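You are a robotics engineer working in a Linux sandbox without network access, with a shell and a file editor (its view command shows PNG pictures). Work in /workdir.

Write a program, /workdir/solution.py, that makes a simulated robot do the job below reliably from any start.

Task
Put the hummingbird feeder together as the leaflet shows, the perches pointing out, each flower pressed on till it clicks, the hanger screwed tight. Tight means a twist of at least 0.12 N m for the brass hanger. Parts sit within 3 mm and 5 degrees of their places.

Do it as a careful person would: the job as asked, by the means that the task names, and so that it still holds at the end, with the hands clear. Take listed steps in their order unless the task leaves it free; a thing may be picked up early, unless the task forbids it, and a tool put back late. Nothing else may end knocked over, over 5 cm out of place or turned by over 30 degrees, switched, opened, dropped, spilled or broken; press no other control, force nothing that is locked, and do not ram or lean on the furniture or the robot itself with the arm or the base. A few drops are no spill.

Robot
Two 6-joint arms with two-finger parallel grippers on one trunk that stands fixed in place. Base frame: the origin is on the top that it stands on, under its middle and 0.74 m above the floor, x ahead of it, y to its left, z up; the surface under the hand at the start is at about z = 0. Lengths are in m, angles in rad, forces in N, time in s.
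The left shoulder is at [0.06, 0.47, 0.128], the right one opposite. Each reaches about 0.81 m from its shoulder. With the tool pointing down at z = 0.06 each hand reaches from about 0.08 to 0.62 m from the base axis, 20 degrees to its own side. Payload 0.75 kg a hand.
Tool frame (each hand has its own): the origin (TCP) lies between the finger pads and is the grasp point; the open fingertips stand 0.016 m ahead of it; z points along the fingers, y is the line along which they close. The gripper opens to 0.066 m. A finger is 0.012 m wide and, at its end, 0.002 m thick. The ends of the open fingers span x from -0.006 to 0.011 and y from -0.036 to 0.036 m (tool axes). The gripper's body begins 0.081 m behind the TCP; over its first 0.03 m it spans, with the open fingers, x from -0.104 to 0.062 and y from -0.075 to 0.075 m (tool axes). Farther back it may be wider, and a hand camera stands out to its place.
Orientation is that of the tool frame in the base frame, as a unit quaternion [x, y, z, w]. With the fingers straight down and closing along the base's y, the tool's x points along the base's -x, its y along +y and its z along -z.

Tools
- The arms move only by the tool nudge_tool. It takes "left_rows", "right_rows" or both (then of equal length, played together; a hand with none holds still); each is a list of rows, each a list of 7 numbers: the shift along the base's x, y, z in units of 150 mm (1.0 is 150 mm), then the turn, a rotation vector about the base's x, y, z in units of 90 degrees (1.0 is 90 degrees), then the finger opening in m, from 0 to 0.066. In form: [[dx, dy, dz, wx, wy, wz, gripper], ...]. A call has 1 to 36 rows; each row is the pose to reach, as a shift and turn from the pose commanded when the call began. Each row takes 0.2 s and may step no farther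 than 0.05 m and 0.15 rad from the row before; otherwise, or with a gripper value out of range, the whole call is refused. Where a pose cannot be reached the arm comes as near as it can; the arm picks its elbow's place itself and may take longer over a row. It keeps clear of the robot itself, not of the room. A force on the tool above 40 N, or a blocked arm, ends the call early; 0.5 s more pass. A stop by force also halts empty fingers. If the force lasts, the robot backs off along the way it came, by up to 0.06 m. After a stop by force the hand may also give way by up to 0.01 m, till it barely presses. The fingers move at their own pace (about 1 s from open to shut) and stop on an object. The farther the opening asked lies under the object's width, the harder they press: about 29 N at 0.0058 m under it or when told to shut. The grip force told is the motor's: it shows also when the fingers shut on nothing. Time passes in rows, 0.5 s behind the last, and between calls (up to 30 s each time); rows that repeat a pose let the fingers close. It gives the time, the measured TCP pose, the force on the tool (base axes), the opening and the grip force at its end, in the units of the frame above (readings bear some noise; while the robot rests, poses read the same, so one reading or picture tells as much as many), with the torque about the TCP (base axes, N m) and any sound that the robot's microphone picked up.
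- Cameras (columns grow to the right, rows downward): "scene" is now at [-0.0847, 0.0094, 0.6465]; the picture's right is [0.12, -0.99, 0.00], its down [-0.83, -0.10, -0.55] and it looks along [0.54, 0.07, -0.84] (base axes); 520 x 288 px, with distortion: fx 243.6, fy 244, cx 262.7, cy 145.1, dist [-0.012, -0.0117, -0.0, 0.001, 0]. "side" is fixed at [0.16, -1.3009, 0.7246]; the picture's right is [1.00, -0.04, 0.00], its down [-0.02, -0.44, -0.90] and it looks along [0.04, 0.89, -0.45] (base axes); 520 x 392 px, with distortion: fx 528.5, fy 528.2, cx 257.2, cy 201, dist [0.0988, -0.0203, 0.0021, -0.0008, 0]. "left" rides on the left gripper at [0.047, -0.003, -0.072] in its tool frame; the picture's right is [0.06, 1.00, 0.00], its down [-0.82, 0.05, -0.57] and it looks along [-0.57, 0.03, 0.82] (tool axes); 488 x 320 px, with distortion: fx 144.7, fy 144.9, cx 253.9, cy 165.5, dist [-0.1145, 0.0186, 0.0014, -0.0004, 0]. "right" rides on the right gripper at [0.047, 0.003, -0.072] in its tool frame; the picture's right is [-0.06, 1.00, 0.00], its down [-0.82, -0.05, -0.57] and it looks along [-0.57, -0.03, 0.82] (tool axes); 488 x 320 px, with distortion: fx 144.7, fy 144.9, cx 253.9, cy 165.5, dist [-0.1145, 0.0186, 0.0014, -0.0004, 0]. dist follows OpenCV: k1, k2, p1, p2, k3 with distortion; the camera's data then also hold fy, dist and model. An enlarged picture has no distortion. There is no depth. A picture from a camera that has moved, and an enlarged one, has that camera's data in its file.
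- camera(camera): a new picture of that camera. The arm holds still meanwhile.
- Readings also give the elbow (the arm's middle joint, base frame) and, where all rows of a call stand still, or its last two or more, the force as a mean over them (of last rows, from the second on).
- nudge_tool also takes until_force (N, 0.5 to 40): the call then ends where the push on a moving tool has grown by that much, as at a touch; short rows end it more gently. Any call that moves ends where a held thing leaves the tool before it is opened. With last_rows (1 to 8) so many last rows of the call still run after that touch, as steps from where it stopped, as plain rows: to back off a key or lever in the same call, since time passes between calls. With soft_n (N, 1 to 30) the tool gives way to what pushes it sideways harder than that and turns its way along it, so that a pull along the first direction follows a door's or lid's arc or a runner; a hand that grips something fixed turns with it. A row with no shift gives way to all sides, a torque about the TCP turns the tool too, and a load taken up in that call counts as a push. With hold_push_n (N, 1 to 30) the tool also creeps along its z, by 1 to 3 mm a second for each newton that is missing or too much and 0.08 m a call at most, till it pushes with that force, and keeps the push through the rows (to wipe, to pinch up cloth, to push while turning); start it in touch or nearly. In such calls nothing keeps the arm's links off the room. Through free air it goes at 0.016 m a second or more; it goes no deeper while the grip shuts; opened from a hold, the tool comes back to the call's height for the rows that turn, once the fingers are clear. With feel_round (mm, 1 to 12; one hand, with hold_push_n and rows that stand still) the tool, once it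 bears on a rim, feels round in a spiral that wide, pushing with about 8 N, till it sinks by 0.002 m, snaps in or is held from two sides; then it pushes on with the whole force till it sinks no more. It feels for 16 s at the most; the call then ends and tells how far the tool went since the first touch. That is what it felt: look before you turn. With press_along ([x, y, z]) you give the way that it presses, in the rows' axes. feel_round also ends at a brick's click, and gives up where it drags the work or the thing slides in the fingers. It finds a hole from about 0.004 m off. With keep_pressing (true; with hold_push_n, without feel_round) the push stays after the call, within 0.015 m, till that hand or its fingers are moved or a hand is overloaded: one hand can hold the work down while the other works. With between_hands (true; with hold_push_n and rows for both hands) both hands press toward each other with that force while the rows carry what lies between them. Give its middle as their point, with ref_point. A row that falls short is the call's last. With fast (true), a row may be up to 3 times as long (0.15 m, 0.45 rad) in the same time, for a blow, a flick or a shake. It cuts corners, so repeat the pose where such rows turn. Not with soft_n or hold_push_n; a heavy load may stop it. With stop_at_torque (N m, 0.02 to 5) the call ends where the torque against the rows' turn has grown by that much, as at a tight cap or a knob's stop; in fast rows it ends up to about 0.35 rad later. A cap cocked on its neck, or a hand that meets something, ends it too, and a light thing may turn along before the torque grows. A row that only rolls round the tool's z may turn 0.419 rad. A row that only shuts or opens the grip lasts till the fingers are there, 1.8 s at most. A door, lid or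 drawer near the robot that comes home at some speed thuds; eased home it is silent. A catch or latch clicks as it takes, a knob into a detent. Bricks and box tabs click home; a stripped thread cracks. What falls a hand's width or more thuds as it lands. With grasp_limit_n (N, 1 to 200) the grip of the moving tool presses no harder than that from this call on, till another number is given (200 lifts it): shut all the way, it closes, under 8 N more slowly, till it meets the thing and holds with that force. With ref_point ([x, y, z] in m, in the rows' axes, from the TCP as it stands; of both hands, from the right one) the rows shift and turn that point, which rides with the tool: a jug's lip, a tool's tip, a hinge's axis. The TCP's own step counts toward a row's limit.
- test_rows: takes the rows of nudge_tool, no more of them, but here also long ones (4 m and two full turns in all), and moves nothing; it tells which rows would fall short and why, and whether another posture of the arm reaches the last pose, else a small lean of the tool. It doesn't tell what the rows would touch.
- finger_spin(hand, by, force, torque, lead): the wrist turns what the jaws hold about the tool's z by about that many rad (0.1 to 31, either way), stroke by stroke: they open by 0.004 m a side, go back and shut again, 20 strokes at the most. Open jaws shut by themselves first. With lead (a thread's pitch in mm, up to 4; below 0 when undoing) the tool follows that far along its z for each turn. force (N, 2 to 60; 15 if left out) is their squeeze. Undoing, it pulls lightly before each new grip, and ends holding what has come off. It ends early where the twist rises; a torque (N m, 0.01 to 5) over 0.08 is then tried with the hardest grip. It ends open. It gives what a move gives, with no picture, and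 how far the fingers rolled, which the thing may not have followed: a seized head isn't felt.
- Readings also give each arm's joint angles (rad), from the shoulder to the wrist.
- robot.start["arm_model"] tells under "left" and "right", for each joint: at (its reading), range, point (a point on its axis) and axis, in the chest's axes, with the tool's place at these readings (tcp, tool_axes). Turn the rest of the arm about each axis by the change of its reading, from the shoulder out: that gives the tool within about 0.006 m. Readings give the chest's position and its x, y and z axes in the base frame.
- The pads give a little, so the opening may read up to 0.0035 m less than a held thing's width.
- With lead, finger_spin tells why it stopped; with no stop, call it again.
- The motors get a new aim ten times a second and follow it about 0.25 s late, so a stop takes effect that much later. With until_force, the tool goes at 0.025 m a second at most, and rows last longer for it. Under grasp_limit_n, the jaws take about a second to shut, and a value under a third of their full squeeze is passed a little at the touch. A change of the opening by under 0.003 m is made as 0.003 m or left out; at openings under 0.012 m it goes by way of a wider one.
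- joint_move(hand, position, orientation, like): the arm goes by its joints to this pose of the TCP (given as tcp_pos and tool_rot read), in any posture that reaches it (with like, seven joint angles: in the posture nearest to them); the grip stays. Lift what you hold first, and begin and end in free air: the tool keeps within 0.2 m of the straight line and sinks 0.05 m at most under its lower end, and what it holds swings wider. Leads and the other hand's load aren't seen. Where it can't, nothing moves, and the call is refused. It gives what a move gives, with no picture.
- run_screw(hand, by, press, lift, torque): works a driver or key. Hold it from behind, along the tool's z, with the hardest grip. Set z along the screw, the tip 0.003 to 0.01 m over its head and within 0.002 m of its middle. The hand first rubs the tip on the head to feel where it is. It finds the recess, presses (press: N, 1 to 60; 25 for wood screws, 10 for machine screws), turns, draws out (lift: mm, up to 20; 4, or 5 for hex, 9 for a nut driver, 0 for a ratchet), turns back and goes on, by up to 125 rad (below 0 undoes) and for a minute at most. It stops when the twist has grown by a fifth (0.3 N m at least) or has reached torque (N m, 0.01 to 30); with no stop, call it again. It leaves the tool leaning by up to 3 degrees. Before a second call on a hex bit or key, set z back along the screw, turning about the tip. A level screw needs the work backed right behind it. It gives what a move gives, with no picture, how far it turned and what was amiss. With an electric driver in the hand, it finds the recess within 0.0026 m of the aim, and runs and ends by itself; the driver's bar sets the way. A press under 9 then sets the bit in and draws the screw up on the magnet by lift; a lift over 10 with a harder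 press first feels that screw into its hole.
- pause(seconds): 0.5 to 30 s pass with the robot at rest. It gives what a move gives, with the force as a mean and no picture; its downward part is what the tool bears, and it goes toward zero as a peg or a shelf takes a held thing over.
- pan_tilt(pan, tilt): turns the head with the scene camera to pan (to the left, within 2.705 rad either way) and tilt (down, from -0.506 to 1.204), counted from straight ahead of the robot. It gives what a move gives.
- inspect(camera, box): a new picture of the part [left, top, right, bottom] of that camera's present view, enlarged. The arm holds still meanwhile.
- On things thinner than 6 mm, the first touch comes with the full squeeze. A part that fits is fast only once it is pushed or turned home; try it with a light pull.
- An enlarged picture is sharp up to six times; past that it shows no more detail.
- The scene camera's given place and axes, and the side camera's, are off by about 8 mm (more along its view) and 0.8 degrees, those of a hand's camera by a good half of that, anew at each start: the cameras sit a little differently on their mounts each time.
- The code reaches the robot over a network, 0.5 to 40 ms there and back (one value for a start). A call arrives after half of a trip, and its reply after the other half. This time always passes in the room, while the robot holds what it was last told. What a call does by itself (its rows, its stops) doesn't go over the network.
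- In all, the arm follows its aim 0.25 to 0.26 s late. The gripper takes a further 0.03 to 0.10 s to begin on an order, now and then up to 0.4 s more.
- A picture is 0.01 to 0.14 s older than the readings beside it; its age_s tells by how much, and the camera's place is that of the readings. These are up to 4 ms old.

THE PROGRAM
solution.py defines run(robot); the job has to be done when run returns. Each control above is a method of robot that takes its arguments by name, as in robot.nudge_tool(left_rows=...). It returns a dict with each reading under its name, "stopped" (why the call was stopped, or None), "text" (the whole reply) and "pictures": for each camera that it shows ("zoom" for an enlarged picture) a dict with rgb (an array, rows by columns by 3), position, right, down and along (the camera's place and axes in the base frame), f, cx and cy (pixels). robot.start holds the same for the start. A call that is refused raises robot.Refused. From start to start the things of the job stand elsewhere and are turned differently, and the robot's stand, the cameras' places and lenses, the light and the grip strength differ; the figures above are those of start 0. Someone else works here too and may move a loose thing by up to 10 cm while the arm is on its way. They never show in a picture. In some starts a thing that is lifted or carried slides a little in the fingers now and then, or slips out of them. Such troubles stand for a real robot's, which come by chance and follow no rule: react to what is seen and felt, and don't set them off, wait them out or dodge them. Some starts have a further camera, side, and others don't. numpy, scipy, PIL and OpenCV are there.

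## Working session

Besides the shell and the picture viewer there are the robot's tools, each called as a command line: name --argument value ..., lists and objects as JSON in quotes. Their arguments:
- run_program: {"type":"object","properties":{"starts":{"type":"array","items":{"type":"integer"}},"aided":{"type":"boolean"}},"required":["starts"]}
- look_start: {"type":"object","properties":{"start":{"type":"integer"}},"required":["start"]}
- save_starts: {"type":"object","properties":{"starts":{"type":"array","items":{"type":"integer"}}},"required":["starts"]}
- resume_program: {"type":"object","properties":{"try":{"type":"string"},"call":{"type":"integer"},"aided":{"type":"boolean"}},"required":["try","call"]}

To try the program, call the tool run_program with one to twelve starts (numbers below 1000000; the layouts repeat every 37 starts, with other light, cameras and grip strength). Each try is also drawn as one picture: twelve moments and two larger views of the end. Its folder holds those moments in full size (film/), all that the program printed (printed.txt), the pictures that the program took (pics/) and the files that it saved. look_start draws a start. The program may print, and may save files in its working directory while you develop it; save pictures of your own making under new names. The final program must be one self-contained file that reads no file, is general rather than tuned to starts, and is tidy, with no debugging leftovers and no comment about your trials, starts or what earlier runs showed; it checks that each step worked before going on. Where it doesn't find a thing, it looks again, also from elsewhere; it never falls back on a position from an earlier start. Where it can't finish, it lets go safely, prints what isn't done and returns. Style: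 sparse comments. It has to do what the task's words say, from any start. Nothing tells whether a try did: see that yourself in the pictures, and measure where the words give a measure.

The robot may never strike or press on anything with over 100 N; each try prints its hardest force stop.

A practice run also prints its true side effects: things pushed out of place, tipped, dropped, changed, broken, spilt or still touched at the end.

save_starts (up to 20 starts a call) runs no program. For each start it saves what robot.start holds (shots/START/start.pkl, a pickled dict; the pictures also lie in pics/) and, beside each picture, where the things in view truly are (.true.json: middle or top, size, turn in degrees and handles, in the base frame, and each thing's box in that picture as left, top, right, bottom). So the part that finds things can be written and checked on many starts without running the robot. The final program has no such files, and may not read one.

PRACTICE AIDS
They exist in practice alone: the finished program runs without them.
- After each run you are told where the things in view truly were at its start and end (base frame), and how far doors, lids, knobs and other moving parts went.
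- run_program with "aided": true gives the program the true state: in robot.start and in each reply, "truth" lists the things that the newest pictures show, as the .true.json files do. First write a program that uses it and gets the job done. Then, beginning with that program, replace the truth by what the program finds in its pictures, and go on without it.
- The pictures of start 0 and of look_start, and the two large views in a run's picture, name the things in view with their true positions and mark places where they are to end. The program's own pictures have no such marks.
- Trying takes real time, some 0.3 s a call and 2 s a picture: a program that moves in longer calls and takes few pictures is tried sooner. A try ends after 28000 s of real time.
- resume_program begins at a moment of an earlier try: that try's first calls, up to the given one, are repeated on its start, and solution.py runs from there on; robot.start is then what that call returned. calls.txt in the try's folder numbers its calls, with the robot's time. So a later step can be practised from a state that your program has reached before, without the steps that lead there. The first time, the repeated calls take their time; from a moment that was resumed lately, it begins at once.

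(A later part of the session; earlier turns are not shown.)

```bash
cd /workdir && cat src/i_plan.py src/e_parts.py
```

```text
class Grasp:
    """A part between the jaws. H is its pose in the tool's axes; `skew` is what the closing jaws will turn away."""

    def __init__(self, kind, hold, H, skew=np.eye(4)):
        self.kind, self.hold, self.H, self.skew = kind, hold, H, skew
        self.point = apply(inv(H), hold.pads)
        self.opening = min(66, round(hold.width + 12))

    def tool(self, W):
        return W @ inv(self.H) @ self.skew

    def stand_off(self):
        """How far back the fingers are well clear of the part."""
        return max(45, 28 - apply(self.H, self.kind.points)[:, 2].min())


@functools.lru_cache(None)
def grips(kind):
    """Tool poses, in a part's axes, in which the hand meets it only at a hold, each with a penalty."""
    found = []
    for hold in kind.holds:
        for side, pitch in itertools.product(hold.sides, range(-168, 181, 12)):
            G = downward(hold.point, side * DEG, pitch * DEG) @ pose(-hold.pads)
            if gripper(hold.width + 2).distance(apply(inv(G), kind.points)) > -0.1:
                found.append((hold, G, hold.sides[side] + abs(pitch) / 30))
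    return found


@functools.lru_cache(None)
def probes(gap):
    """Points on the ends of the fingers, and on the rest of the hand."""
    P = gripper(gap).points()
    return P[P[:, 2] > -12][::2], P[(P[:, 2] < -25) & (P[:, 2] > -140)][::9]


def body_cost(arm, top, T, gap):
    """How near the hand comes to the things on the table, to the leaflet behind them and to the robot."""
    P = apply(T, probes(gap)[1])
    clearance = arm.clearance(T, gap)
    if P[:, 2].min() < 6 or clearance < -4:
        return np.inf
    things = np.clip(sample(top.heights, top.pixels(P)[None])[0] + 10 - P[:, 2], 0, 30).max() / 6
    leaflet = max(0, (P[:, 0] - 0.5 * P[:, 2]).max() - 455) / 15
    return things + leaflet + 2.5 * ramp(clearance, 20, -4)


class Surroundings:
    """The heights of what a picture shows round a part."""

    def __init__(self, pic, kind, W):
        floor = kind.lowest(W)
        self.pic, self.table = pic, floor if floor < 5 else floor - 10 if floor < 15 else 0
        grid = np.stack(np.meshgrid(np.arange(0, pic.width, 2), np.arange(0, pic.height, 2)), -1)
        far = pic.depth(pic.ground(grid, 0), pic.hidden + [(kind.model, W)], 1.8).reshape(grid.shape[:2])
        other = cv2.resize(np.isinf(far).astype(np.float32), (pic.width, pic.height))
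        self.heights = self.table + np.maximum(10 * tint(pic, "wood"), 32 * ramp(clutter(pic), 0.3, 0.7)) * other

    def cost(self, T, grasp):
        P = apply(T, np.vstack([probes(gap)[0] for gap in (grasp.opening, grasp.opening - 9)]))
        sunk = np.clip(sample(self.heights, self.pic.pixels(P)[None])[0] + 1 - P[:, 2], 0, 8)
        return np.sort(sunk)[-16:].mean() / 2.5


def ranked_grasps(arm, top, pic, kind, W):
    """All ways to grip a part where it lies: their costs, their numbers among its grips, and the grasps."""
    around, level = Surroundings(pic, kind, W), bearing(W[:3, :3].T @ Z)
    spins, skews = level + np.arange(24) * 15 * DEG, [(0, 0)]
    if kind is PERCH:
        spins, skews = [0], list(itertools.product((0, -13, 13), (0, -20, 20)))
    elif kind is FLOWER:
        spins = np.r_[spins, (18 + 36 * np.arange(10)) * DEG]
    found = []
    for (number, (hold, G, cost)), spin, skew in itertools.product(enumerate(grips(kind)), spins, skews):
        H = inv(turn(Z * spin) @ G)
        askew = swung(np.eye(4), np.array([skew[0], 0, skew[1]]) * DEG, hold.pads)
        T = W @ inv(H) @ askew
        tilt, roll = angle(T[:3, 2], -Z), abs(T[2, 1])
        short = max(0, around.table + 1.2 - apply(T, corners(round(hold.width)))[:, 2].min()) if tilt < 1 else np.inf
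        if short > 0.7 * hold.depth:
            continue
        grasp = Grasp(kind, hold, pose(Z * short / np.cos(tilt)) @ H, askew)
        T = grasp.tool(W)
        cost += tilt / 1.5 + 2 * roll + short / 3 + norm(np.array(skew)) / 16
        cost += abs(wrap(camera_side(T) - camera_side(arm.tool))) / 8
        if kind is FLOWER:
            cost += abs(wrap(spin / DEG - 18, 36)) / 36
        found.append((cost + around.cost(T, grasp) + body_cost(arm, top, T, grasp.opening), number, grasp))
    return sorted((entry for entry in found if np.isfinite(entry[0])), key=lambda entry: entry[0])


def placement(arm, grasp, basin, seats, solid, slack):
    """The best pose on a free seat, in the basin's axes, for a part in this grasp, or None."""
    kind, options = grasp.kind, []
    if kind is HANGER and angle(grasp.H[:3, 2], -Z) > 7 * DEG:
        return None
    for seat, k in itertools.product(seats, range(kind.spins)):
        goal = seat @ turn(Z * 2 * np.pi * k / kind.spins)
        T = basin @ goal @ inv(grasp.H)
        if angle(T[:3, 2], -Z) > 58 * DEG or apply(T, corners(grasp.opening))[:, 2].min() < 4:
            continue
        cost = abs(wrap(camera_side(T) - camera_side(arm.tool))) / 6 + norm(flat(T[:3, 3]) - arm.shoulder) / 150
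        options.append((cost - 0.6 * heading(camera_side(T)) @ unit(flat(basin[:3, 3] - T[:3, 3]) + 20 * Z), goal, T))
    best = (np.inf, None)
    for cost, goal, T in sorted(options, key=lambda option: option[0]):
        if cost < best[0]:
            P = apply(inv(T), solid)
            tips, body = (gripper(round(grasp.hold.width + 3)).distance(P[(P[:, 2] > -12) == end]) for end in (True, False))
            cost += ramp(body, 12, 3) * 2 + arm.strain(raised(T, kind.clear), slack) if tips > 0 and body > 3 else np.inf
            if cost < best[0] and arm.admits(raised(T, kind.clear), T):
                best = (cost, goal)
    return best[1]


def free_spot(arm, top, basin):
    """A level, empty place where this arm works at ease."""
    wood = tint(top, "wood") > 0.5
    taken = cv2.morphologyEx((clutter(top) > 0.5).astype(np.uint8), cv2.MORPH_OPEN, top.ring(0, 2)) > 0
    wood = cv2.medianBlur(wood.astype(np.uint8), 9) > 0
    room = np.minimum(np.minimum(np.maximum(top.distances(wood), top.distances(~wood)), 55) + 25, top.distances(taken))
    P = flat(top.P)
    for middle in top.spots(GASKET, 1):
        room = np.minimum(room, norm(P - flat(middle)) - 70)
    room = np.min([room, norm(P - flat(basin[:3, 3])) - 135, norm(P) - 150, 450 - P[..., 0], P[..., 0] - 120,
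                   480 - np.abs(P[..., 1])], 0)
    room -= np.maximum(np.abs(norm(P - arm.shoulder) - 330) - 50, 0) / 3
    best = np.unravel_index(room.argmax(), room.shape)
    return P[best] + Z * 10 * wood[best]


def set_down_pose(arm, top, grasp, spot, solid, upright):
    """A tool pose that puts the part down at a spot, upright or on its side with its top toward the arm. Or None."""
    kind, options = grasp.kind, []
    wanted = 0 if upright else 99 if kind is HANGER else 80
    for degrees in range(-48, 57):
        T = downward((0, 0, 0), 0, degrees * DEG)
        T = pose(flat(spot - apply(T @ grasp.H, kind.mark)) + Z * (spot[2] - kind.lowest(T @ grasp.H))) @ T
        lean, P = angle((T @ grasp.H)[:3, 2], Z) / DEG, apply(T, corners(grasp.opening))
        if P[:, 2].min() > spot[2] + 0.5 and P[corners(grasp.opening)[:, 2] < -30, 2].min() > spot[2] + 5:
            options.append((abs(lean - wanted), T))
    off, T = min(options, key=lambda option: option[0], default=(np.inf, None))
    if off > (4 if upright and kind is GUARD else 11):
        return None

    def awkward(T):
        turning = abs(wrap(camera_side(T) - camera_side(arm.tool))) / 6
        facing = camera_side(T) if upright else bearing((T @ grasp.H)[:, 2])
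        astray = abs(wrap(facing - bearing(arm.shoulder - spot))) * (0.25 if upright else 2)
        return body_cost(arm, top, T, grasp.opening) + arm.strain(raised(T, 60)) + turning + astray

    for T in sorted((swung(T, Z * k * 20 * DEG, spot) for k in range(18)), key=awkward)[:6]:
        if gripper(grasp.opening).distance(apply(inv(T), solid)) > 12 and arm.admits(raised(T, 60), T):
            return T


def basin_site(arms, top, seen):
    """Where the basin, now at `seen` in the top view, has room for its perches and both arms reach all over it."""
    taken = np.maximum(clutter(top), tint(top, "wood")) * (norm(flat(top.P - seen[:3, 3])) > 62) > 0.5
    room = top.distances(cv2.morphologyEx(taken.astype(np.uint8), cv2.MORPH_OPEN, top.ring(0, 3)) > 0)
    limb = [(0, 0), (35, 0), (30, 30), (62, 0), (50, 50), (68, 25), (68, -25), (85, 20), (85, -20), (100, 0),
            (114, 0), (114, 24), (114, -24)]
    footprint = np.vstack([apply(T, [(x, y, 0) for x, y in limb]) for T in QUARTERS])

    def cost(W):
        p = flat(W[:3, 3])
        gaps = sample(room, top.pixels(apply(W, footprint))[None])[0]
        crowded = 3 * ramp(gaps.min(), 22, 4) + (gaps < 4).sum() + 2 * ramp(gaps, 40, 10).mean()
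        far = sum(max(0, norm(p - arm.shoulder) - easy) / 35 for arm, easy in zip(arms, (465, 505)))
        wrist = ramp(abs(wrap(bearing(W[:, 0]) - bearing(arms[0].shoulder - p), np.pi / 2)), 25 * DEG, 12 * DEG)
        post = ramp(min(norm(flat(apply(W @ T, 185 * X))) for T in QUARTERS), 125, 70)
        return crowded + far + wrist + 2 * post

    yaws = bearing(seen[:, 0]) + np.arange(-45, 46, 7.5) * DEG
    best = min((pose([x, y, 0], rot(Z * yaw)) for x in range(180, 350, 10) for y in range(-70, 150, 10) for yaw in yaws),
               key=lambda W: cost(W) + norm(flat(W[:3, 3] - seen[:3, 3])) / 1000)
    return best if cost(best) < cost(seen) - 0.6 else None
QUARTERS = [turn(Z * k * np.pi / 2) for k in range(4)]
TIPS = np.array([2.5, 0, 15.3])
ROD_TOP = 94


class Hold:
    """A way to grip a part: the point between the jaws, the width there and how far the tips reach past it.

    `sides` gives a penalty for each direction, in the part's axes, in which the camera may stand.
    `pads` is where the point is to be in the tool's axes."""

    def __init__(self, point, width, depth, sides=None, x=TIPS[0]):
        self.point, self.width, self.depth, self.sides = np.array(point, float), width, depth, sides or {0: 0}
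        self.pads = np.array([x, 0, TIPS[2] - depth])


class Kind:
    """A sort of part.

    Its seats are poses in the basin's axes, and it fits them in `spins` ways. Lowered onto one, it can first
    catch at the height `entry`, and is out of everything's way at `clear`. `mark` is the middle of its bulk."""

    def __init__(self, name, model, mark, holds, seats=(), spins=24, entry=0.0, clear=45.0):
        self.name, self.model, self.mark, self.holds = name, model, np.array(mark, float), holds
        self.seats, self.spins, self.entry, self.clear = seats, spins, entry, clear
        self.colour, self.points = dict(dim="slate", gilt="brass").get(model.colours[0], model.colours[0]), model.points()
        self.radius = norm(self.points - self.mark).max()
        self.bounds = Model(None, [Tube(norm(flat(self.points)).max(), 0, self.points[:, 2].max())])
        self.wide = self.bounds.shapes[0].outer > 60

    def lowest(self, W):
        return apply(W, self.points)[:, 2].min()


def basin_shapes():
    shapes = [Tube(70, 29, 30, 67, drawn="tT"), Tube(69.8, 1.7, 29, 65, drawn="b"), Tube(65, 1, 3, drawn=""),
              Tube(8, 3, 54, drawn="s")]
    for T in QUARTERS:
        at = apply(T, [46, 0, 0])
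        shapes += [box((66, 92), (-9.05, 9.05), (0.55, 7.5), T), box((79.1, 86.9), (-3.9, 3.9), (7.5, 21.7), T),
                   Tube(8.1, 3, 43.6, at=at, drawn="s"), Tube(5.45, 30, 45.6, at=at, drawn="t")]
    return shapes


def perch_shapes():
    return [box((-7.35, 7.35), (-7.35, 7.35), (0, 16)), box((-4.45, 4.45), (-4.45, 4.45), (15.99, 16.01), solid=False),
            box((6.35, 31), (-2.9, 2.9), (0.8, 5.4)), Tube(2.8, -24, 24, at=(31, 0, 3), R=rot(X * np.pi / 2))]


def cover_shapes():
    holes = [Tube(8.2, 0, 9.5, at=apply(T, [46, 0, 0]), solid=False, drawn="t") for T in QUARTERS]
    return [Tube(74.2, 0, 9.5, drawn="tb"), Tube(16, 9.5, 34, 8.4, drawn="tTs")] + holes


def flower_shapes():
    petals = [Tube(8.85, 20, 22.4, at=9.1 * heading(k * 72 * DEG), drawn="tb") for k in range(5)]
    return [Tube(11.4, 0, 20, 9.1, drawn="bsB"), Tube(4.5, 20, 22.41, drawn="t", solid=False),
            Tube(8, 20, 22.3, drawn="")] + petals


def hanger_shapes():
    shapes = [Tube(12, 0, 16), Tube(2.3, 16, 50, drawn="s")]
    for k in range(16):
        out = np.array([np.cos(k * np.pi / 8), 0, np.sin(k * np.pi / 8)])
        shapes.append(Tube(2.3, -2.75, 2.75, at=out * 12.6 + Z * 62.6, R=frame(np.cross(out, Y), Y), drawn="s"))
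    return shapes


def around(radius, z):
    return [T @ pose([radius, 0, z]) for T in QUARTERS]


BASIN = Kind("basin", Model("white", basin_shapes()).plus(Model("brass", [Tube(2.5, 54, ROD_TOP, drawn="ts")])),
             (0, 0, 20), [Hold((0, 0, 45), 16, 7)])
PERCH = Kind("perch", Model("red", perch_shapes()), (2, 0, 9),
             [Hold((0, 0, 10.5), 14.7, 4.3, {180: 0, 0: 0.8, 90: 1, 270: 1}),
              Hold((0, 0, 13.5), 14.7, 2.5, {180: 1, 0: 1.8, 90: 2, 270: 2}),
              Hold((19, 0, 3.5), 5.8, 2.5, {180: 2, 0: 2.5})],
             around(83, 7.5), spins=1, entry=14.2)
GASKET = Kind("gasket", Model("teal", [Tube(70, 8.2, 10.5, 62.7, drawn="tbT"), Tube(65, 0, 8.2, 62.7, drawn="bB")]),
              (0, 0, 6), [Hold((0, 66.35, 9), 7.3, 3, {0: 0, 180: 0})], [pose(Z * 21.8)], entry=8.2, clear=86)
COVER = Kind("cover", Model("red", cover_shapes()), (0, 0, 10), [Hold((0, 0, 22), 32, 8)],
             [pose(Z * 27)], spins=4, entry=24.3, clear=80)
GUARD = Kind("bee guard", Model("dim", [Tube(4.2, 1.5, 15.3, drawn="s"), Tube(3, 0, 2, drawn="b"),
                                        Tube(7.45, 15.3, 23.4), Tube(5.5, 20, 24.8, drawn="t")]),
             (0, 0, 17), [Hold((0, 0, 19.8), 14.9, 3.3)], around(46, 29.6), entry=16)
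FLOWER = Kind("flower", Model("yellow", flower_shapes()), (0, 0, 16),
              [Hold((0, 0, 21.2), 35.4, 5), Hold((0, 0, 7), 22.8, 4, {0: 1})], around(46, 36.8), entry=18.3)
MOAT = Kind("ant moat", Model("green", [Tube(25, 20, 21, 21.8, drawn="tT"), Tube(22, 0, 20, 21, drawn="b"),
                                        Tube(21.8, 0, 3, 3.5, drawn=""), Tube(8, 3, 25, 3.5, drawn="tTs")]),
            (0, 0, 14), [Hold((0, 0, 20), 16, 5), Hold((0, 0, 20.5), 50, 5, {0: 1.5})], [pose(Z * 60.8)],
            entry=33.2, clear=56)
HANGER = Kind("hanger", Model("gilt", hanger_shapes()), (0, 0, 9), [Hold((0, 0, 9.5), 24, 4.5, x=1)],
              [pose(Z * 90)], entry=5, clear=31)
STEPS = [PERCH, GASKET, COVER, GUARD, FLOWER, MOAT, HANGER]


@functools.lru_cache(None)
def fingers(gap):
    tip = [(x, y, TIPS[2]) for y in (0, 1.5) for x in (8, -2)]
    waist = [(x, y, -25) for y in (4, 20) for x in (15.8, -16.6)]
    knee = [(x, y, z) for y in (4.5, 23) for x, z in ((23, -40), (30, -50), (26, -60), (-25, -55))]
    shapes = []
    for side in (-1, 1):
        for corners, lines in ((tip + waist, [(0, 1), (0, 2), (0, 4), (2, 6), (1, 5)]), (waist + knee, [])):
            shapes.append(Block([(x, side * (gap / 2 + y), z) for x, y, z in corners], lines=lines))
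    return Model("dark", shapes)


@functools.lru_cache(None)
def gripper(gap):
    """The fingers with the rail, the camera, the motor and the wrist."""
    def slab(profile, half):
        return Block([(x, y, z) for x, z in profile for y in (-half, half)])

    return fingers(gap).plus(Model("dark", [
        box((-20, 20), (-75, 75), (-95, -73)), slab([(35, -66), (57, -70), (65, -82), (44, -135), (0, -95)], 22),
        slab([(0, -81), (-95, -96), (-104, -121), (-60, -135), (0, -135)], 27), box((-35, 44), (-35, 35), (-205, -95))]))


@functools.lru_cache(None)
def corners(gap):
    return np.vstack([shape.corners for shape in gripper(gap).shapes])
```

```bash
cd /workdir && cat src/g_sight.py; cat tools/dev.py; cat scratch/full.py; cat tools/rep.sh; cat tools/dbg.py
```

```text
TABLE = ((20, -500), (510, 520))
# The ring in which a part's colour should show, and the one in which it should not.
BLOTS = {BASIN: (0, 64, 99, 101), COVER: (0, 68, 85, 95), GASKET: (61, 72, 42, 52), MOAT: (0, 22, 45, 55),
         FLOWER: (0, 15, 45, 55), PERCH: (0, 9, 45, 55), GUARD: (0, 7, 17, 23), HANGER: (0, 10, 45, 55)}


class TopView:
    """Pictures redrawn as if seen from straight above, at the height of the parts."""

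    STEP = 1.5

    def __init__(self, pics, low, high, z=15.0):
        self.low = np.array(low[:2], float)
        grid = np.meshgrid(*(np.arange(a, b, self.STEP) for a, b in zip(low[:2], high[:2])), indexing="ij")
        self.P = np.stack([*grid, np.full(grid[0].shape, z)], -1)
        self.smooth, self.tints = np.full(self.P.shape, (115, 130, 120), np.float32), {}
        P = self.P.reshape(-1, 3)
        for pic in pics:
            uv = pic.pixels(P)
            seen = pic.shows(uv, 1)
            seen[seen] = np.isinf(pic.depth(P[seen], pic.hidden, 3.5))
            seen = seen.reshape(grid[0].shape)
            self.smooth[seen] = sample(pic.smooth, uv.reshape(*seen.shape, 2))[seen]

    def pixels(self, P):
        return ((P[..., :2] - self.low) / self.STEP)[..., ::-1]

    def ring(self, inner, outer):
        s = np.arange(-int(outer / self.STEP), int(outer / self.STEP) + 1) * self.STEP
        r = np.hypot(*np.meshgrid(s, s))
        return ((r >= inner) & (r <= outer)).astype(np.uint8)

    def mean(self, image, inner, outer):
        ring = self.ring(inner, outer)
        return cv2.filter2D(image, -1, ring / ring.sum(), borderType=cv2.BORDER_REPLICATE)

    def heights(self):
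        things = cv2.morphologyEx(ramp(clutter(self), 0.3, 0.7), cv2.MORPH_OPEN, self.ring(0, 2))
        return cv2.dilate(np.maximum(10 * tint(self, "wood"), 36 * things), self.ring(0, 14))

    def distances(self, taken):
        return np.minimum(cv2.distanceTransform((~taken).astype(np.uint8), cv2.DIST_L2, 5), 1e3) * self.STEP

    def spots(self, kind, count=8):
        """Where a part of this kind may be, the likeliest place first."""
        own, sizes = tint(self, kind.colour), BLOTS[kind]
        if sizes[1] < 30:
            large = self.distances(own < 0.4) > sizes[1] + 13
            own = own * (self.distances(large) > sizes[1] + 22)
        if kind is PERCH:
            own = cv2.morphologyEx(own, cv2.MORPH_CLOSE, self.ring(0, 6))
        outside = cv2.dilate(self.mean(own, 0, 5), self.ring(*sizes[2:])) if kind is BASIN else self.mean(own, *sizes[2:])
        likely = (self.mean(own, *sizes[:2]) - outside) * (self.P[..., 0] < 500 - sizes[1])
        if kind is HANGER:
            loop = self.mean(own, 10, 15) - self.mean(own, 0, 8.5) - self.mean(own, 19, 24)
            likely *= 0.3 + ramp(cv2.dilate(loop, self.ring(44, 62)), 0.2, 0.45)
        for body, radius in (((0, 0, 0), 65), ((60, 470, 0), 100), ((60, -470, 0), 100)):
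            likely[norm(flat(self.P) - body) < radius] = 0
        likely, found = likely * (likely >= cv2.dilate(likely, self.ring(0, 10))), []
        while len(found) < count and likely.max() > 0.1:
            found.append(self.P.reshape(-1, 3)[likely.argmax()])
            likely[norm(self.P - found[-1]) < (42 if kind is PERCH else max(1.7 * sizes[1], 25))] = 0
        return found


def clutter(pic):
    return np.max([tint(pic, name) for name in ("red", "yellow", "brass", "green", "teal", "blue", "dark", "brown")], 0)


def attitudes(kind):
    """The ways a part may lie, each with a handicap for being unlikely and the degrees that it may be off."""
    def all_round(count, tip=0, spin=0, handicap=0.0, period=360, spread=12):
        R = rot(Y * tip * DEG) @ rot(Z * spin * DEG)
        return [(rot(Z * DEG * period * k / count) @ R, handicap, spread) for k in range(count)]

    if kind is PERCH:
        ways = [(0, 0, 0), (20, 0, 0.02), (-22, 0, 0.02), (20, 90, 0.02), (20, -90, 0.02), (-157, 0, 0.06),
                (50, 0, 0.08), (75, 0, 0.08), (-55, 0, 0.08), (-90, 0, 0.08), (70, 90, 0.08), (70, -90, 0.08)]
        return sum((all_round(24, *way) for way in ways), [])
    if kind is FLOWER:
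        return (all_round(5, period=72, spread=2) + all_round(5, 180, 0, 0.05, 72, 2) + all_round(20, 77, 0, 0.02)
                + all_round(20, 72, 36, 0.02) + all_round(12, 25, 0, 0.08) + all_round(12, 50, 0, 0.06)
                + all_round(12, 105, 0, 0.06))
    if kind is GUARD:
        return (all_round(1, spread=2) + all_round(1, 180, 0, 0.05, spread=2) + all_round(20, 78, 0, 0.03)
                + all_round(12, 35, 0, 0.12) + all_round(12, 112, 0, 0.1))
    if kind is HANGER:
        return sum((all_round(36, 98, spin) for spin in (0, 45, 90, 135)), all_round(8, period=180, spread=2))
    if kind is MOAT:
        return all_round(1, spread=4) + all_round(6, 168, 0, 0.08) + all_round(16, 82, 0, 0.08) + all_round(8, 25, 0, 0.06)
    return all_round(1, spread=5) + all_round(8, 22, 0, 0.06)


def by_holes(pic, W):
    """The cover's pose, turned so that its holes lie where it is least red."""
    holes = np.array([46 * heading(k * np.pi / 2) + 4 * heading(j * np.pi / 3) + 9.5 * Z for k in range(4) for j in range(6)])
    turned = [W @ turn(Z * a * DEG) for a in range(-44, 46, 2)]
    return min(turned, key=lambda V: sample(pic.smooth[..., 0] - pic.smooth[..., 1], pic.pixels(apply(V, holes))[None]).sum())


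def worth(fit):
    return fit.score + 0.4 * fit.inner


def polish(pics, kind, W, prior, reach=3.0):
    swell = 200 / kind.radius ** 2 if len(pics) > 1 else 0.01
    fit = Fit(pics, kind.model, W, np.clip(reach * pics[0].scale(W[:3, 3]), 6, 18), prior, swell=swell)
    if kind is COVER:
        W = fit.W = by_holes(pics[0], fit.W)
    return Fit(pics, kind.model, fit.W, 6, prior, W, swell)


def guesses(pic, kind, at, floors):
    """Poses that a part whose bulk shows at a point may have, each with its prior and handicap."""
    trials, uv = [], pic.pixels(at)
    marks = [kind.mark] + {PERCH: [29 * X + 3 * Z], HANGER: [54 * Z]}.get(kind, [])
    for floor, mark, (R, handicap, spread) in itertools.product(floors, marks, attitudes(kind)):
        height = (R @ mark)[2] - kind.lowest(pose(R=R)) + floor
        W, score = slide(pic, kind.model, pose(pic.ground(uv, height)[0] - R @ mark, R), 11 * pic.scale(at))
        trials.append((score - handicap + 0.15 * (spread < 6), handicap, spread, W))
    found, tried = [], []
    for score, handicap, spread, W in sorted(trials, key=lambda trial: -trial[0]):
        if len(tried) == 10 or score < 0.12:
            break
        if sum(angle(W[:3, 2], V[:3, 2]) < 0.4 for V in tried) < 3:
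            tried.append(W)
            prior = trust(10, [spread, spread, 12], at=kind.mark)
            fit = polish([pic], kind, W, prior)
            if fit.score > 0.58 and fit.share > 0.4:
                found.append((worth(fit) - handicap, fit.W, prior, handicap))
    return [guess[1:] for guess in sorted(found, key=lambda guess: -guess[0])[:6]]


def triangulated(pics, kind, W):
    """W, moved along the first picture's line of sight to where the second one shows the part."""
    V = slide(pics[1], kind.model, W, 13 * pics[1].scale(W[:3, 3]))[0]
    a, b = apply(W, kind.mark), apply(V, kind.mark)
    u, v = unit(a - pics[0].place[:3, 3]), unit(b - pics[1].place[:3, 3])
    return pose(u * np.linalg.lstsq(np.column_stack([u, -v]), b - a, rcond=None)[0][0]) @ W


def identify(pics, kind, guessed):
    """The guess that suits two pictures best, fitted to both, or None."""
    fits = []
    for W, prior, handicap in guessed:
        for start in (W, triangulated(pics, kind, W)):
            fit = polish(pics, kind, start, prior)
            if fit.score > 0.66 and kind.lowest(fit.W) > -6:
                fits.append((worth(fit) - handicap, fit))
    return max(fits, key=lambda pair: pair[0])[1] if fits else None


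def follow_part(pic, kind, W):
    """A part's fit near a pose that was seen before. Only a wide part shows its height and lean in one picture."""
    height, lean = (8, 8) if kind.wide else (0.5, 1.5)
    prior = trust([10, 10, height], [lean, lean, 12], W[:3, :3].T, kind.mark)
    slid = slide(pic, kind.model, W, 7 * pic.scale(W[:3, 3]))[0]
    return max((polish([pic], kind, start, prior, 2.0) for start in (W, raised(slid, W[2, 3] - slid[2, 3]))), key=worth)


def follow_basin(pic, model, W):
    """The basin's fit, with what is on it, near a pose that was seen before."""
    def fitted(start, degrees=0):
        prior, start = trust([8, 8, 4], [0.4, 0.4, 5]), start @ turn(Z * degrees * DEG)
        rough = Fit([pic], model, start, np.clip(4 * pic.scale(W[:3, 3]), 8, 18), prior)
        return Fit([pic], model, rough.W, 5, prior, start)

    best = fitted(W)
    if best.score < 0.85:
        slid = slide(pic, model, W, 16 * pic.scale(W[:3, 3]))[0]
        best = max([best] + [fitted(slid, degrees) for degrees in (0, -6, 6)], key=worth)
    return best


def search_basin(pic, model, at, yaw):
    """The basin's fit about a point, however it is turned."""
    starts = [slide(pic, model, pose(flat(at), rot(Z * (yaw + a * DEG))), 25 * pic.scale(at)) for a in range(-40, 46, 5)]
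    starts = sorted(starts, key=lambda start: -start[1])[:3]
    return max((follow_basin(pic, model, W) for W, _ in starts), key=worth)


def fit_load(pic, load):
    """The held part's fit. The jaws leave it free only to slide along their faces and to swing about their line."""
    kind, W = load.kind, pic.tool @ load.H
    line = load.H[:3, :3].T @ Y
    loose = kind is FLOWER
    prior = trust([2, 1 if loose else 0.3, 1.5], [4 if loose else 1, 4, 1 if kind is PERCH else 10],
                  frame(Z, np.cross(line, Z)), load.point)
    reach = np.clip(2.5 * pic.scale(W[:3, 3]), 8, 20)
    best = Fit([pic], kind.model, W, reach, prior)
    if worth(best) < 1.0 and best.score < 0.92:
        moves = [(0, 0, 0, a) for a in (-12, 12, -25, 25, -42, 42)] + [(3, 0, 0, 0), (-3, 0, 0, 0), (0, 0, 3.5, 0)]
        for *shift, degrees in moves:
            start = swung(pose(pic.tool[:3, :3] @ shift) @ W, pic.tool[:3, 1] * degrees * DEG, apply(W, load.point))
            fit = Fit([pic], kind.model, Fit([pic], kind.model, start, reach, prior).W, 8, prior)
            best = fit if worth(fit) > worth(best) + 0.06 and fit.score > best.score - 0.05 else best
    return best
import pickle, time, os, glob, io, sys, traceback
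np.set_printoptions(precision=1,suppress=True,linewidth=200)
exec(open('/workdir/tools/draw.py').read())
class Spy:
    def __init__(s,robot): s.r=robot; s.start=robot.start; s.Refused=robot.Refused; s.n=0; s.t=robot.start['t']; s.last=robot.start; s.truth={}; s.tests=0
    def __getattr__(s,k):
        f=getattr(s.r,k)
        def call(**kw):
            r=f(**kw); s.n+=1
            if 't' in r: s.t=r['t']; s.last=r
            if 'truth' in r and k in('inspect','camera'): s.truth=r['truth']
            for t in (r.get('truth') or {}).get('things',[]) if isinstance(r.get('truth'),dict) else r.get('truth') or []:
                if 'hanger' in t['name'] and t['centre'][2]>0.1 and k=='inspect': log('   HANGER',t['centre'],t['foot_top_z'],t['yaw'],t['tilt'])
            if k=='test_rows': s.tests+=1; return r
            for line in r['text'].split('\n'):
                if line.strip() and 'stops so far' not in line and k not in('inspect','camera') and not re.match(r'(left|right)_(tcp|tool|contact|torque|finger|joint|elbow|mean)|t:|chest|head|picture|zoom|scene|truth|(left|right) joints allow',line): log('   >>',k,line[:400])
            return r
        return call
_print=print
def print(*a,**k):
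    _print(*a,file=open('log.txt','a'))
    if re.search('Trying|No |RESULT|Not done|Done|Giving',' '.join(map(str,a))): _print(' '.join(map(str,a))[:150],flush=True)
def log(*a): print('[%4d %5.0f]'%(SPY.n,SPY.t),*a)
class _P(pickle.Pickler):
    def persistent_id(s,o):
        if isinstance(o,Spy): return 'robot'
        if o is getattr(SPY,'Refused',0): return 'Refused'
        if isinstance(o,Kind): return [k for k,v in globals().items() if v is o][0]
        if isinstance(o,type) and o.__name__ in globals() and globals()[o.__name__] is o and o.__module__==Spy.__module__: return o.__name__
class _U(pickle.Unpickler):
    def persistent_load(s,k): return SPY if k=='robot' else SPY.Refused if k=='Refused' else globals()[k]
def dump(name,*things):
    os.makedirs('dbg',exist_ok=True); _P(open('dbg/'+name+'.pkl','wb')).dump(things)
def checkpoint(state,name):
    os.makedirs('/workdir/scratch/ck',exist_ok=True)
    r=SPY.pause(seconds=0.5)
    _P(open('/workdir/scratch/ck/%.1f_%s.pkl'%(SPY.t,'_'.join(map(str,r['left_tcp_pos']))),'wb')).dump((state,name,SPY.n))
    log('CHECKPOINT',name,'call',SPY.n,'t',SPY.t)
def restore():
    if SPY.start['t']==0: return None,None
    key=np.r_[SPY.t/100,SPY.start['left_tcp_pos']]
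    def far(f):
        v=np.array(list(map(float,os.path.basename(f)[:-4].split('_')))); v[0]/=100
        return np.linalg.norm(v-key)
    f=min(glob.glob('/workdir/scratch/ck/*.pkl'),key=far); print('restore',f,far(f))
    state,name,SPY.n=_U(open(f,'rb')).load()
    state.__dict__.setdefault('asides',0)
    for arm in state.arms: arm.note(SPY.start); arm.command_present_pose()
    return state,name
NSHOW=[0]
def show(pic,tag,*fits):
    os.makedirs('dbg',exist_ok=True); im=pic.rgb.copy()
    for model,W in fits:
        try: draw(pic,model,W,1,im)
        except Exception: pass
    NSHOW[0]+=1; Image.fromarray(im).save('dbg/%03d_%s.jpg'%(NSHOW[0],tag.replace(' ','')),quality=92); return '#%d'%NSHOW[0]
def keep(tag,*things):
    things=list(things)
    for k,p in enumerate(things):
        if isinstance(p,Picture): p=things[k]=copy.copy(p); p.smooth=None; p.tints={}
    dump('%03d_%s'%(NSHOW[0],tag.replace(' ','')),*things)
def fmt(W): return '%s tilt %.0f@%.0f yaw %.0f'%(W[:3,3],angle(W[:3,2],Z)/DEG,bearing(W[:,2])/DEG,bearing(W[:,0])/DEG)
def rel(A,B): return difference(A,B)/np.r_[1,1,1,DEG,DEG,DEG]
def ffmt(f): return 'score %.2f/%.2f share %.2f'%(f.score,f.inner,f.share)
def after(owner,name):
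    def deco(g):
        f=getattr(owner,name) if owner else globals()[name]
        def h(*a,**k):
            t=time.process_time(); r=f(*a,**k); g(r,*a,**k)
            if time.process_time()-t>4 and not owner: log('   slow',name,'%.1f'%(time.process_time()-t))
            return r
        setattr(owner,name,h) if owner else globals().__setitem__(name,h)
    return deco
def spy(robot):
    global SPY
    SPY=Spy(robot); return SPY
def truth_near(p,name):
    T=[t for t in (SPY.truth.get('things',[]) if isinstance(SPY.truth,dict) else SPY.truth) if name in t['name']]
    return min(T,key=lambda t:norm(np.array(t['centre'])*1000-p)) if T else None
@after(None,'identify')
def _(f,pics,kind,guessed):
    t=f and truth_near(apply(f.W,kind.mark),kind.name.split()[-1])
    log('identify',kind.name,*[show(pic,'id_'+kind.name,*([(kind.model,f.W)] if f else [])) for pic in pics],*((ffmt(f),fmt(f.W)) if f else ('NONE',)),*(('TRUE',np.array(t['centre'])*1000,t['foot_top_z'],t['tilt']) if t else ())); keep('id',*pics,kind,GUESS[0],t)
GUESS=[None]
@after(None,'guesses')
def _(g,pic,kind,at,floors):
    GUESS[0]=(at,floors)
    if not g: log('no guess',kind.name,at[:2],show(pic,'no_'+kind.name)); keep('no',pic,kind,at,floors)
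@after(Arm,'send')
def _(r,arm,aims,**k):
    if r: log('   SHORT',r[:20],'wanted',np.array(aims[-1])*100,'q',arm.q*100,'slack',round(min(arm.chain.slack(q) for q in aims)))
@after(None,'follow_part')
def _(f,pic,kind,W):
    log('  follow',kind.name,show(pic,'fo_'+kind.name,(kind.model,f.W)),ffmt(f),rel(W,f.W)); keep('fo',pic,kind,W)
@after(None,'fit_load')
def _(f,pic,load):
    d=twist(load.H,inv(pic.tool)@f.W)
    log('  held',show(pic,'held_'+load.kind.name,(f.model,f.W)),ffmt(f),'hold moved',apply(inv(pic.tool)@f.W,load.point)-apply(load.H,load.point),d[3:]/DEG); keep('held',pic,load)
@after(Job,'fit_feeder')
def _(f,job,pic,at=None):
    log('  feeder',show(pic,'feeder',(f.model,f.W)),ffmt(f),fmt(f.W) if job.basin is None or at is not None else rel(job.basin,f.W)); keep('feeder',pic,job.basin,job.placed,at)
@after(None,'sight_basin')
def _(f,pic,basin,sure): show(pic,'cal',(f.model,f.W)); f.score<0.75 and log('  cal view',NSHOW,ffmt(f))
@after(None,'solve_offsets')
def _(r,arm,sights,guess): arm.dev=r[1]
@after(None,'calibrate')
def _(B,arm,guess): log('calibrated',arm.hand,arm.offsets/DEG,fmt(B),'misfits',arm.dev,'mount',rel(arm.told_mount,arm.mount))
@after(Job,'survey')
def _(r,job):
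    os.makedirs('dbg',exist_ok=True); NSHOW[0]+=1; Image.fromarray(job.top.smooth[::-1,::-1].astype(np.uint8)).save('dbg/%03d_top.jpg'%NSHOW[0],quality=92); keep('top',*job.pics,job.seen); log('survey #%d'%NSHOW[0])
@after(Job,'choose')
def _(r,job,arm,kind,fit,aims):
    g=r[0]; T=g.tool(fit.W); log('  grasp',arm.hand,getattr(r[1],'__name__','lay'),'width',g.hold.width,'pitch %.0f tilt %.0f side %.0f skew'%(angle(g.H[:3,2],-Z)/DEG,angle(T[:3,2],-Z)/DEG,camera_side(T)/DEG),rotvec(g.skew)/DEG,'tests',SPY.tests)
@after(Job,'pick')
def _(r,job,arm,grasp,W): log('  picked gap',arm.gap,'force',arm.reply[arm.hand+'_finger_force'])
@after(Job,'vantage')
def _(V,job,arm,T): log('  vantage',(V[:3,3]-T[:3,3]),'tilt %.0f side %.0f'%(angle(T[:3,2],-Z)/DEG,camera_side(T)/DEG),'at',T[:3,3])
@after(Job,'touch_down')
def _(W,job,arm,T): log('  set down',fmt(W))
@after(None,'basin_site')
def _(W,arms,top,seen): log('site',fmt(seen),'->',W is not None and fmt(W))
TRACK=[None]
@after(Arm,'follow')
def _(r,arm,path,free=True):
    if TRACK[0] is not None: TRACK[1].append('%s%s'%('' if free else '!',-arm.miss(TRACK[0]))+('' if free else 'F%.0f'%arm.force[2]))
@after(Arm,'feel')
def _(r,arm): TRACK[1].append('FELT%s gap %.1f'%(-arm.miss(TRACK[0]),arm.gap))
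def tracked(name,pos):
    f=getattr(Job,name)
    def h(job,*a,**k):
        TRACK[:]=[a[pos],[]]
        try: r=f(job,*a,**k); return r
        finally: log('  '+name,' '.join(TRACK[1])); TRACK[:]=[None]
    setattr(Job,name,h)
tracked('lower',1); tracked('seat',1)
@after(Job,'press_flower')
def _(r,job,arm,goal): log('  pressed',r)
@after(Arm,'press')
def _(r,arm,force): TRACK[0] is None and log('   press',force,arm.tool[:3,3],arm.force)
def side_shot(P,r,tag,cam='side'):
    if cam in SPY.start['pictures']:
        lens=Picture(SPY.start['pictures'][cam]); pic=enlarged(SPY,cam,lens,lens.pixels(ball(np.array(P),r))); return show(pic,tag)
LIMIT=[12]
_recover=Job.recover
def recover(job):
    e=sys.exc_info()[1]
    if e is not None and not isinstance(e,Trouble): print('RESULT exception',repr(e)); print(traceback.format_exc())
    if job.troubles>LIMIT[0]: raise SystemExit('too many troubles')
    _recover(job)
Job.recover=recover
@after(Job,'confirm')
def _(r,job,kind):
    log('  confirm',kind.name,r,'real %.0f'%(time.time()-T0)); job.troubles+=not r
    if job.troubles>LIMIT[0]: raise SystemExit('too many troubles')
T0=time.time()
def judge(job):
    uv=job.eye.pixels(apply(job.basin,[[0,0,150]]))[0]; r=SPY.inspect(camera='scene',box=[int(uv[0]-20),int(uv[1]-22),int(uv[0]+20),int(uv[1])])
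    r=SPY.camera(camera='scene'); T=r.get('truth')
    if not T: return
    T=T['things'] if isinstance(T,dict) else T
    b=[t for t in T if 'nectar' in t['name']][0]
    for t in T:
        d=(np.array(t['centre'])-b['centre'])*1000
        if norm(flat(d))<130: log('TRUTH',t['name'],'r %.1f at %.1f z %.0f'%(norm(flat(d)),wrap(bearing(d)-(b['yaw']+45)*DEG,np.pi/2)/DEG,t['centre'][2]*1000),t['foot_top_z'],'yaw',wrap(t['yaw']-b['yaw']-45,90),'tilt',t['tilt'])

ROLLS=[]
@after(Arm,'roll')
def _(r,arm,to,push): ROLLS.append('%.0f/%.0f'%(r*100,arm.force[2])); print('roll %.2f tq'%to,np.array(arm.reply[arm.hand+'_torque'])*100,'F',arm.force,'tips',apply(arm.tool,[0,0,TIPS[2]]),'gap %.1f'%arm.gap,file=open('roll.txt','a')) if 0 else _print('roll %.2f tq'%to,np.array(arm.reply[arm.hand+'_torque'])*100,'F',arm.force,'tips',apply(arm.tool,[0,0,TIPS[2]]),'gap %.1f'%arm.gap,file=open('roll.txt','a'))
@after(Job,'unhand')
def _(r,job,arm,opening):
    if ROLLS: log('  stroke',' '.join(ROLLS),'tips',apply(inv(job.basin),apply(arm.tool,[0,0,TIPS[2]]))); ROLLS.clear()
_fit=Job.fit_one
def fit_one(job):
    k=job.missing()[0]; _fit(job)
    if not job.free_seats(k): job.use(None); checkpoint(job,k.name)
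Job.fit_one=fit_one
def run(robot):
    robot=spy(robot); job,name=restore()
    try:
        if job is None:
            job=Job(robot); job.prepare(); job.use(None); checkpoint(job,"prepared")
        else: job.troubles=0
        job.assemble()
        job.review(job.arms[0], PERCH)
        job.assemble()
    except job.mishaps as trouble:
        print("Giving up:", trouble); print(traceback.format_exc())
    job.finish(); judge(job); side_shot(apply(job.basin,60*Z),130,'end','scene'); print('RESULT real %.0f s'%(time.time()-T0))
for d in /workdir/runs/$1*; do echo "== $(basename $d)"; grep -E "Trying|No |Giving|SHORT|stopped in|FELT|is off|exception|thud|crack|stroke|HANGER|slip|left the|slid" $d/log.txt | grep -v "it sank and bears" | sed -E 's/lower .* (![^!]*FELT)/lower .. \1/' | cut -c1-${2:-230}; done
import sys,glob
from PIL import Image, ImageDraw
run=sys.argv[1]; a,b=(int(v) for v in sys.argv[2].split('-')); cols=int(sys.argv[3]) if len(sys.argv)>3 else 4; scale=float(sys.argv[4]) if len(sys.argv)>4 else 0.8
fs=[f for f in sorted(glob.glob(f'/workdir/runs/{run}*/dbg/*.jpg')) if a<=int(f.split('/')[-1][:3])<=b and (len(sys.argv)<6 or sys.argv[5] in f)]
w,h=int(490*scale),int(322*scale)
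M=Image.new('RGB',(w*cols,h*((len(fs)+cols-1)//cols))); d=ImageDraw.Draw(M)
for k,f in enumerate(fs):
    i=Image.open(f); s=min(w/i.width,h/i.height); M.paste(i.resize((int(i.width*s),int(i.height*s)),Image.LANCZOS),((k%cols)*w,(k//cols)*h)); d.text(((k%cols)*w+2,(k//cols)*h+2),f.split('/')[-1][:-4],fill=(255,0,255))
M.save('/workdir/scratch/a.png'); print(len(fs))
```

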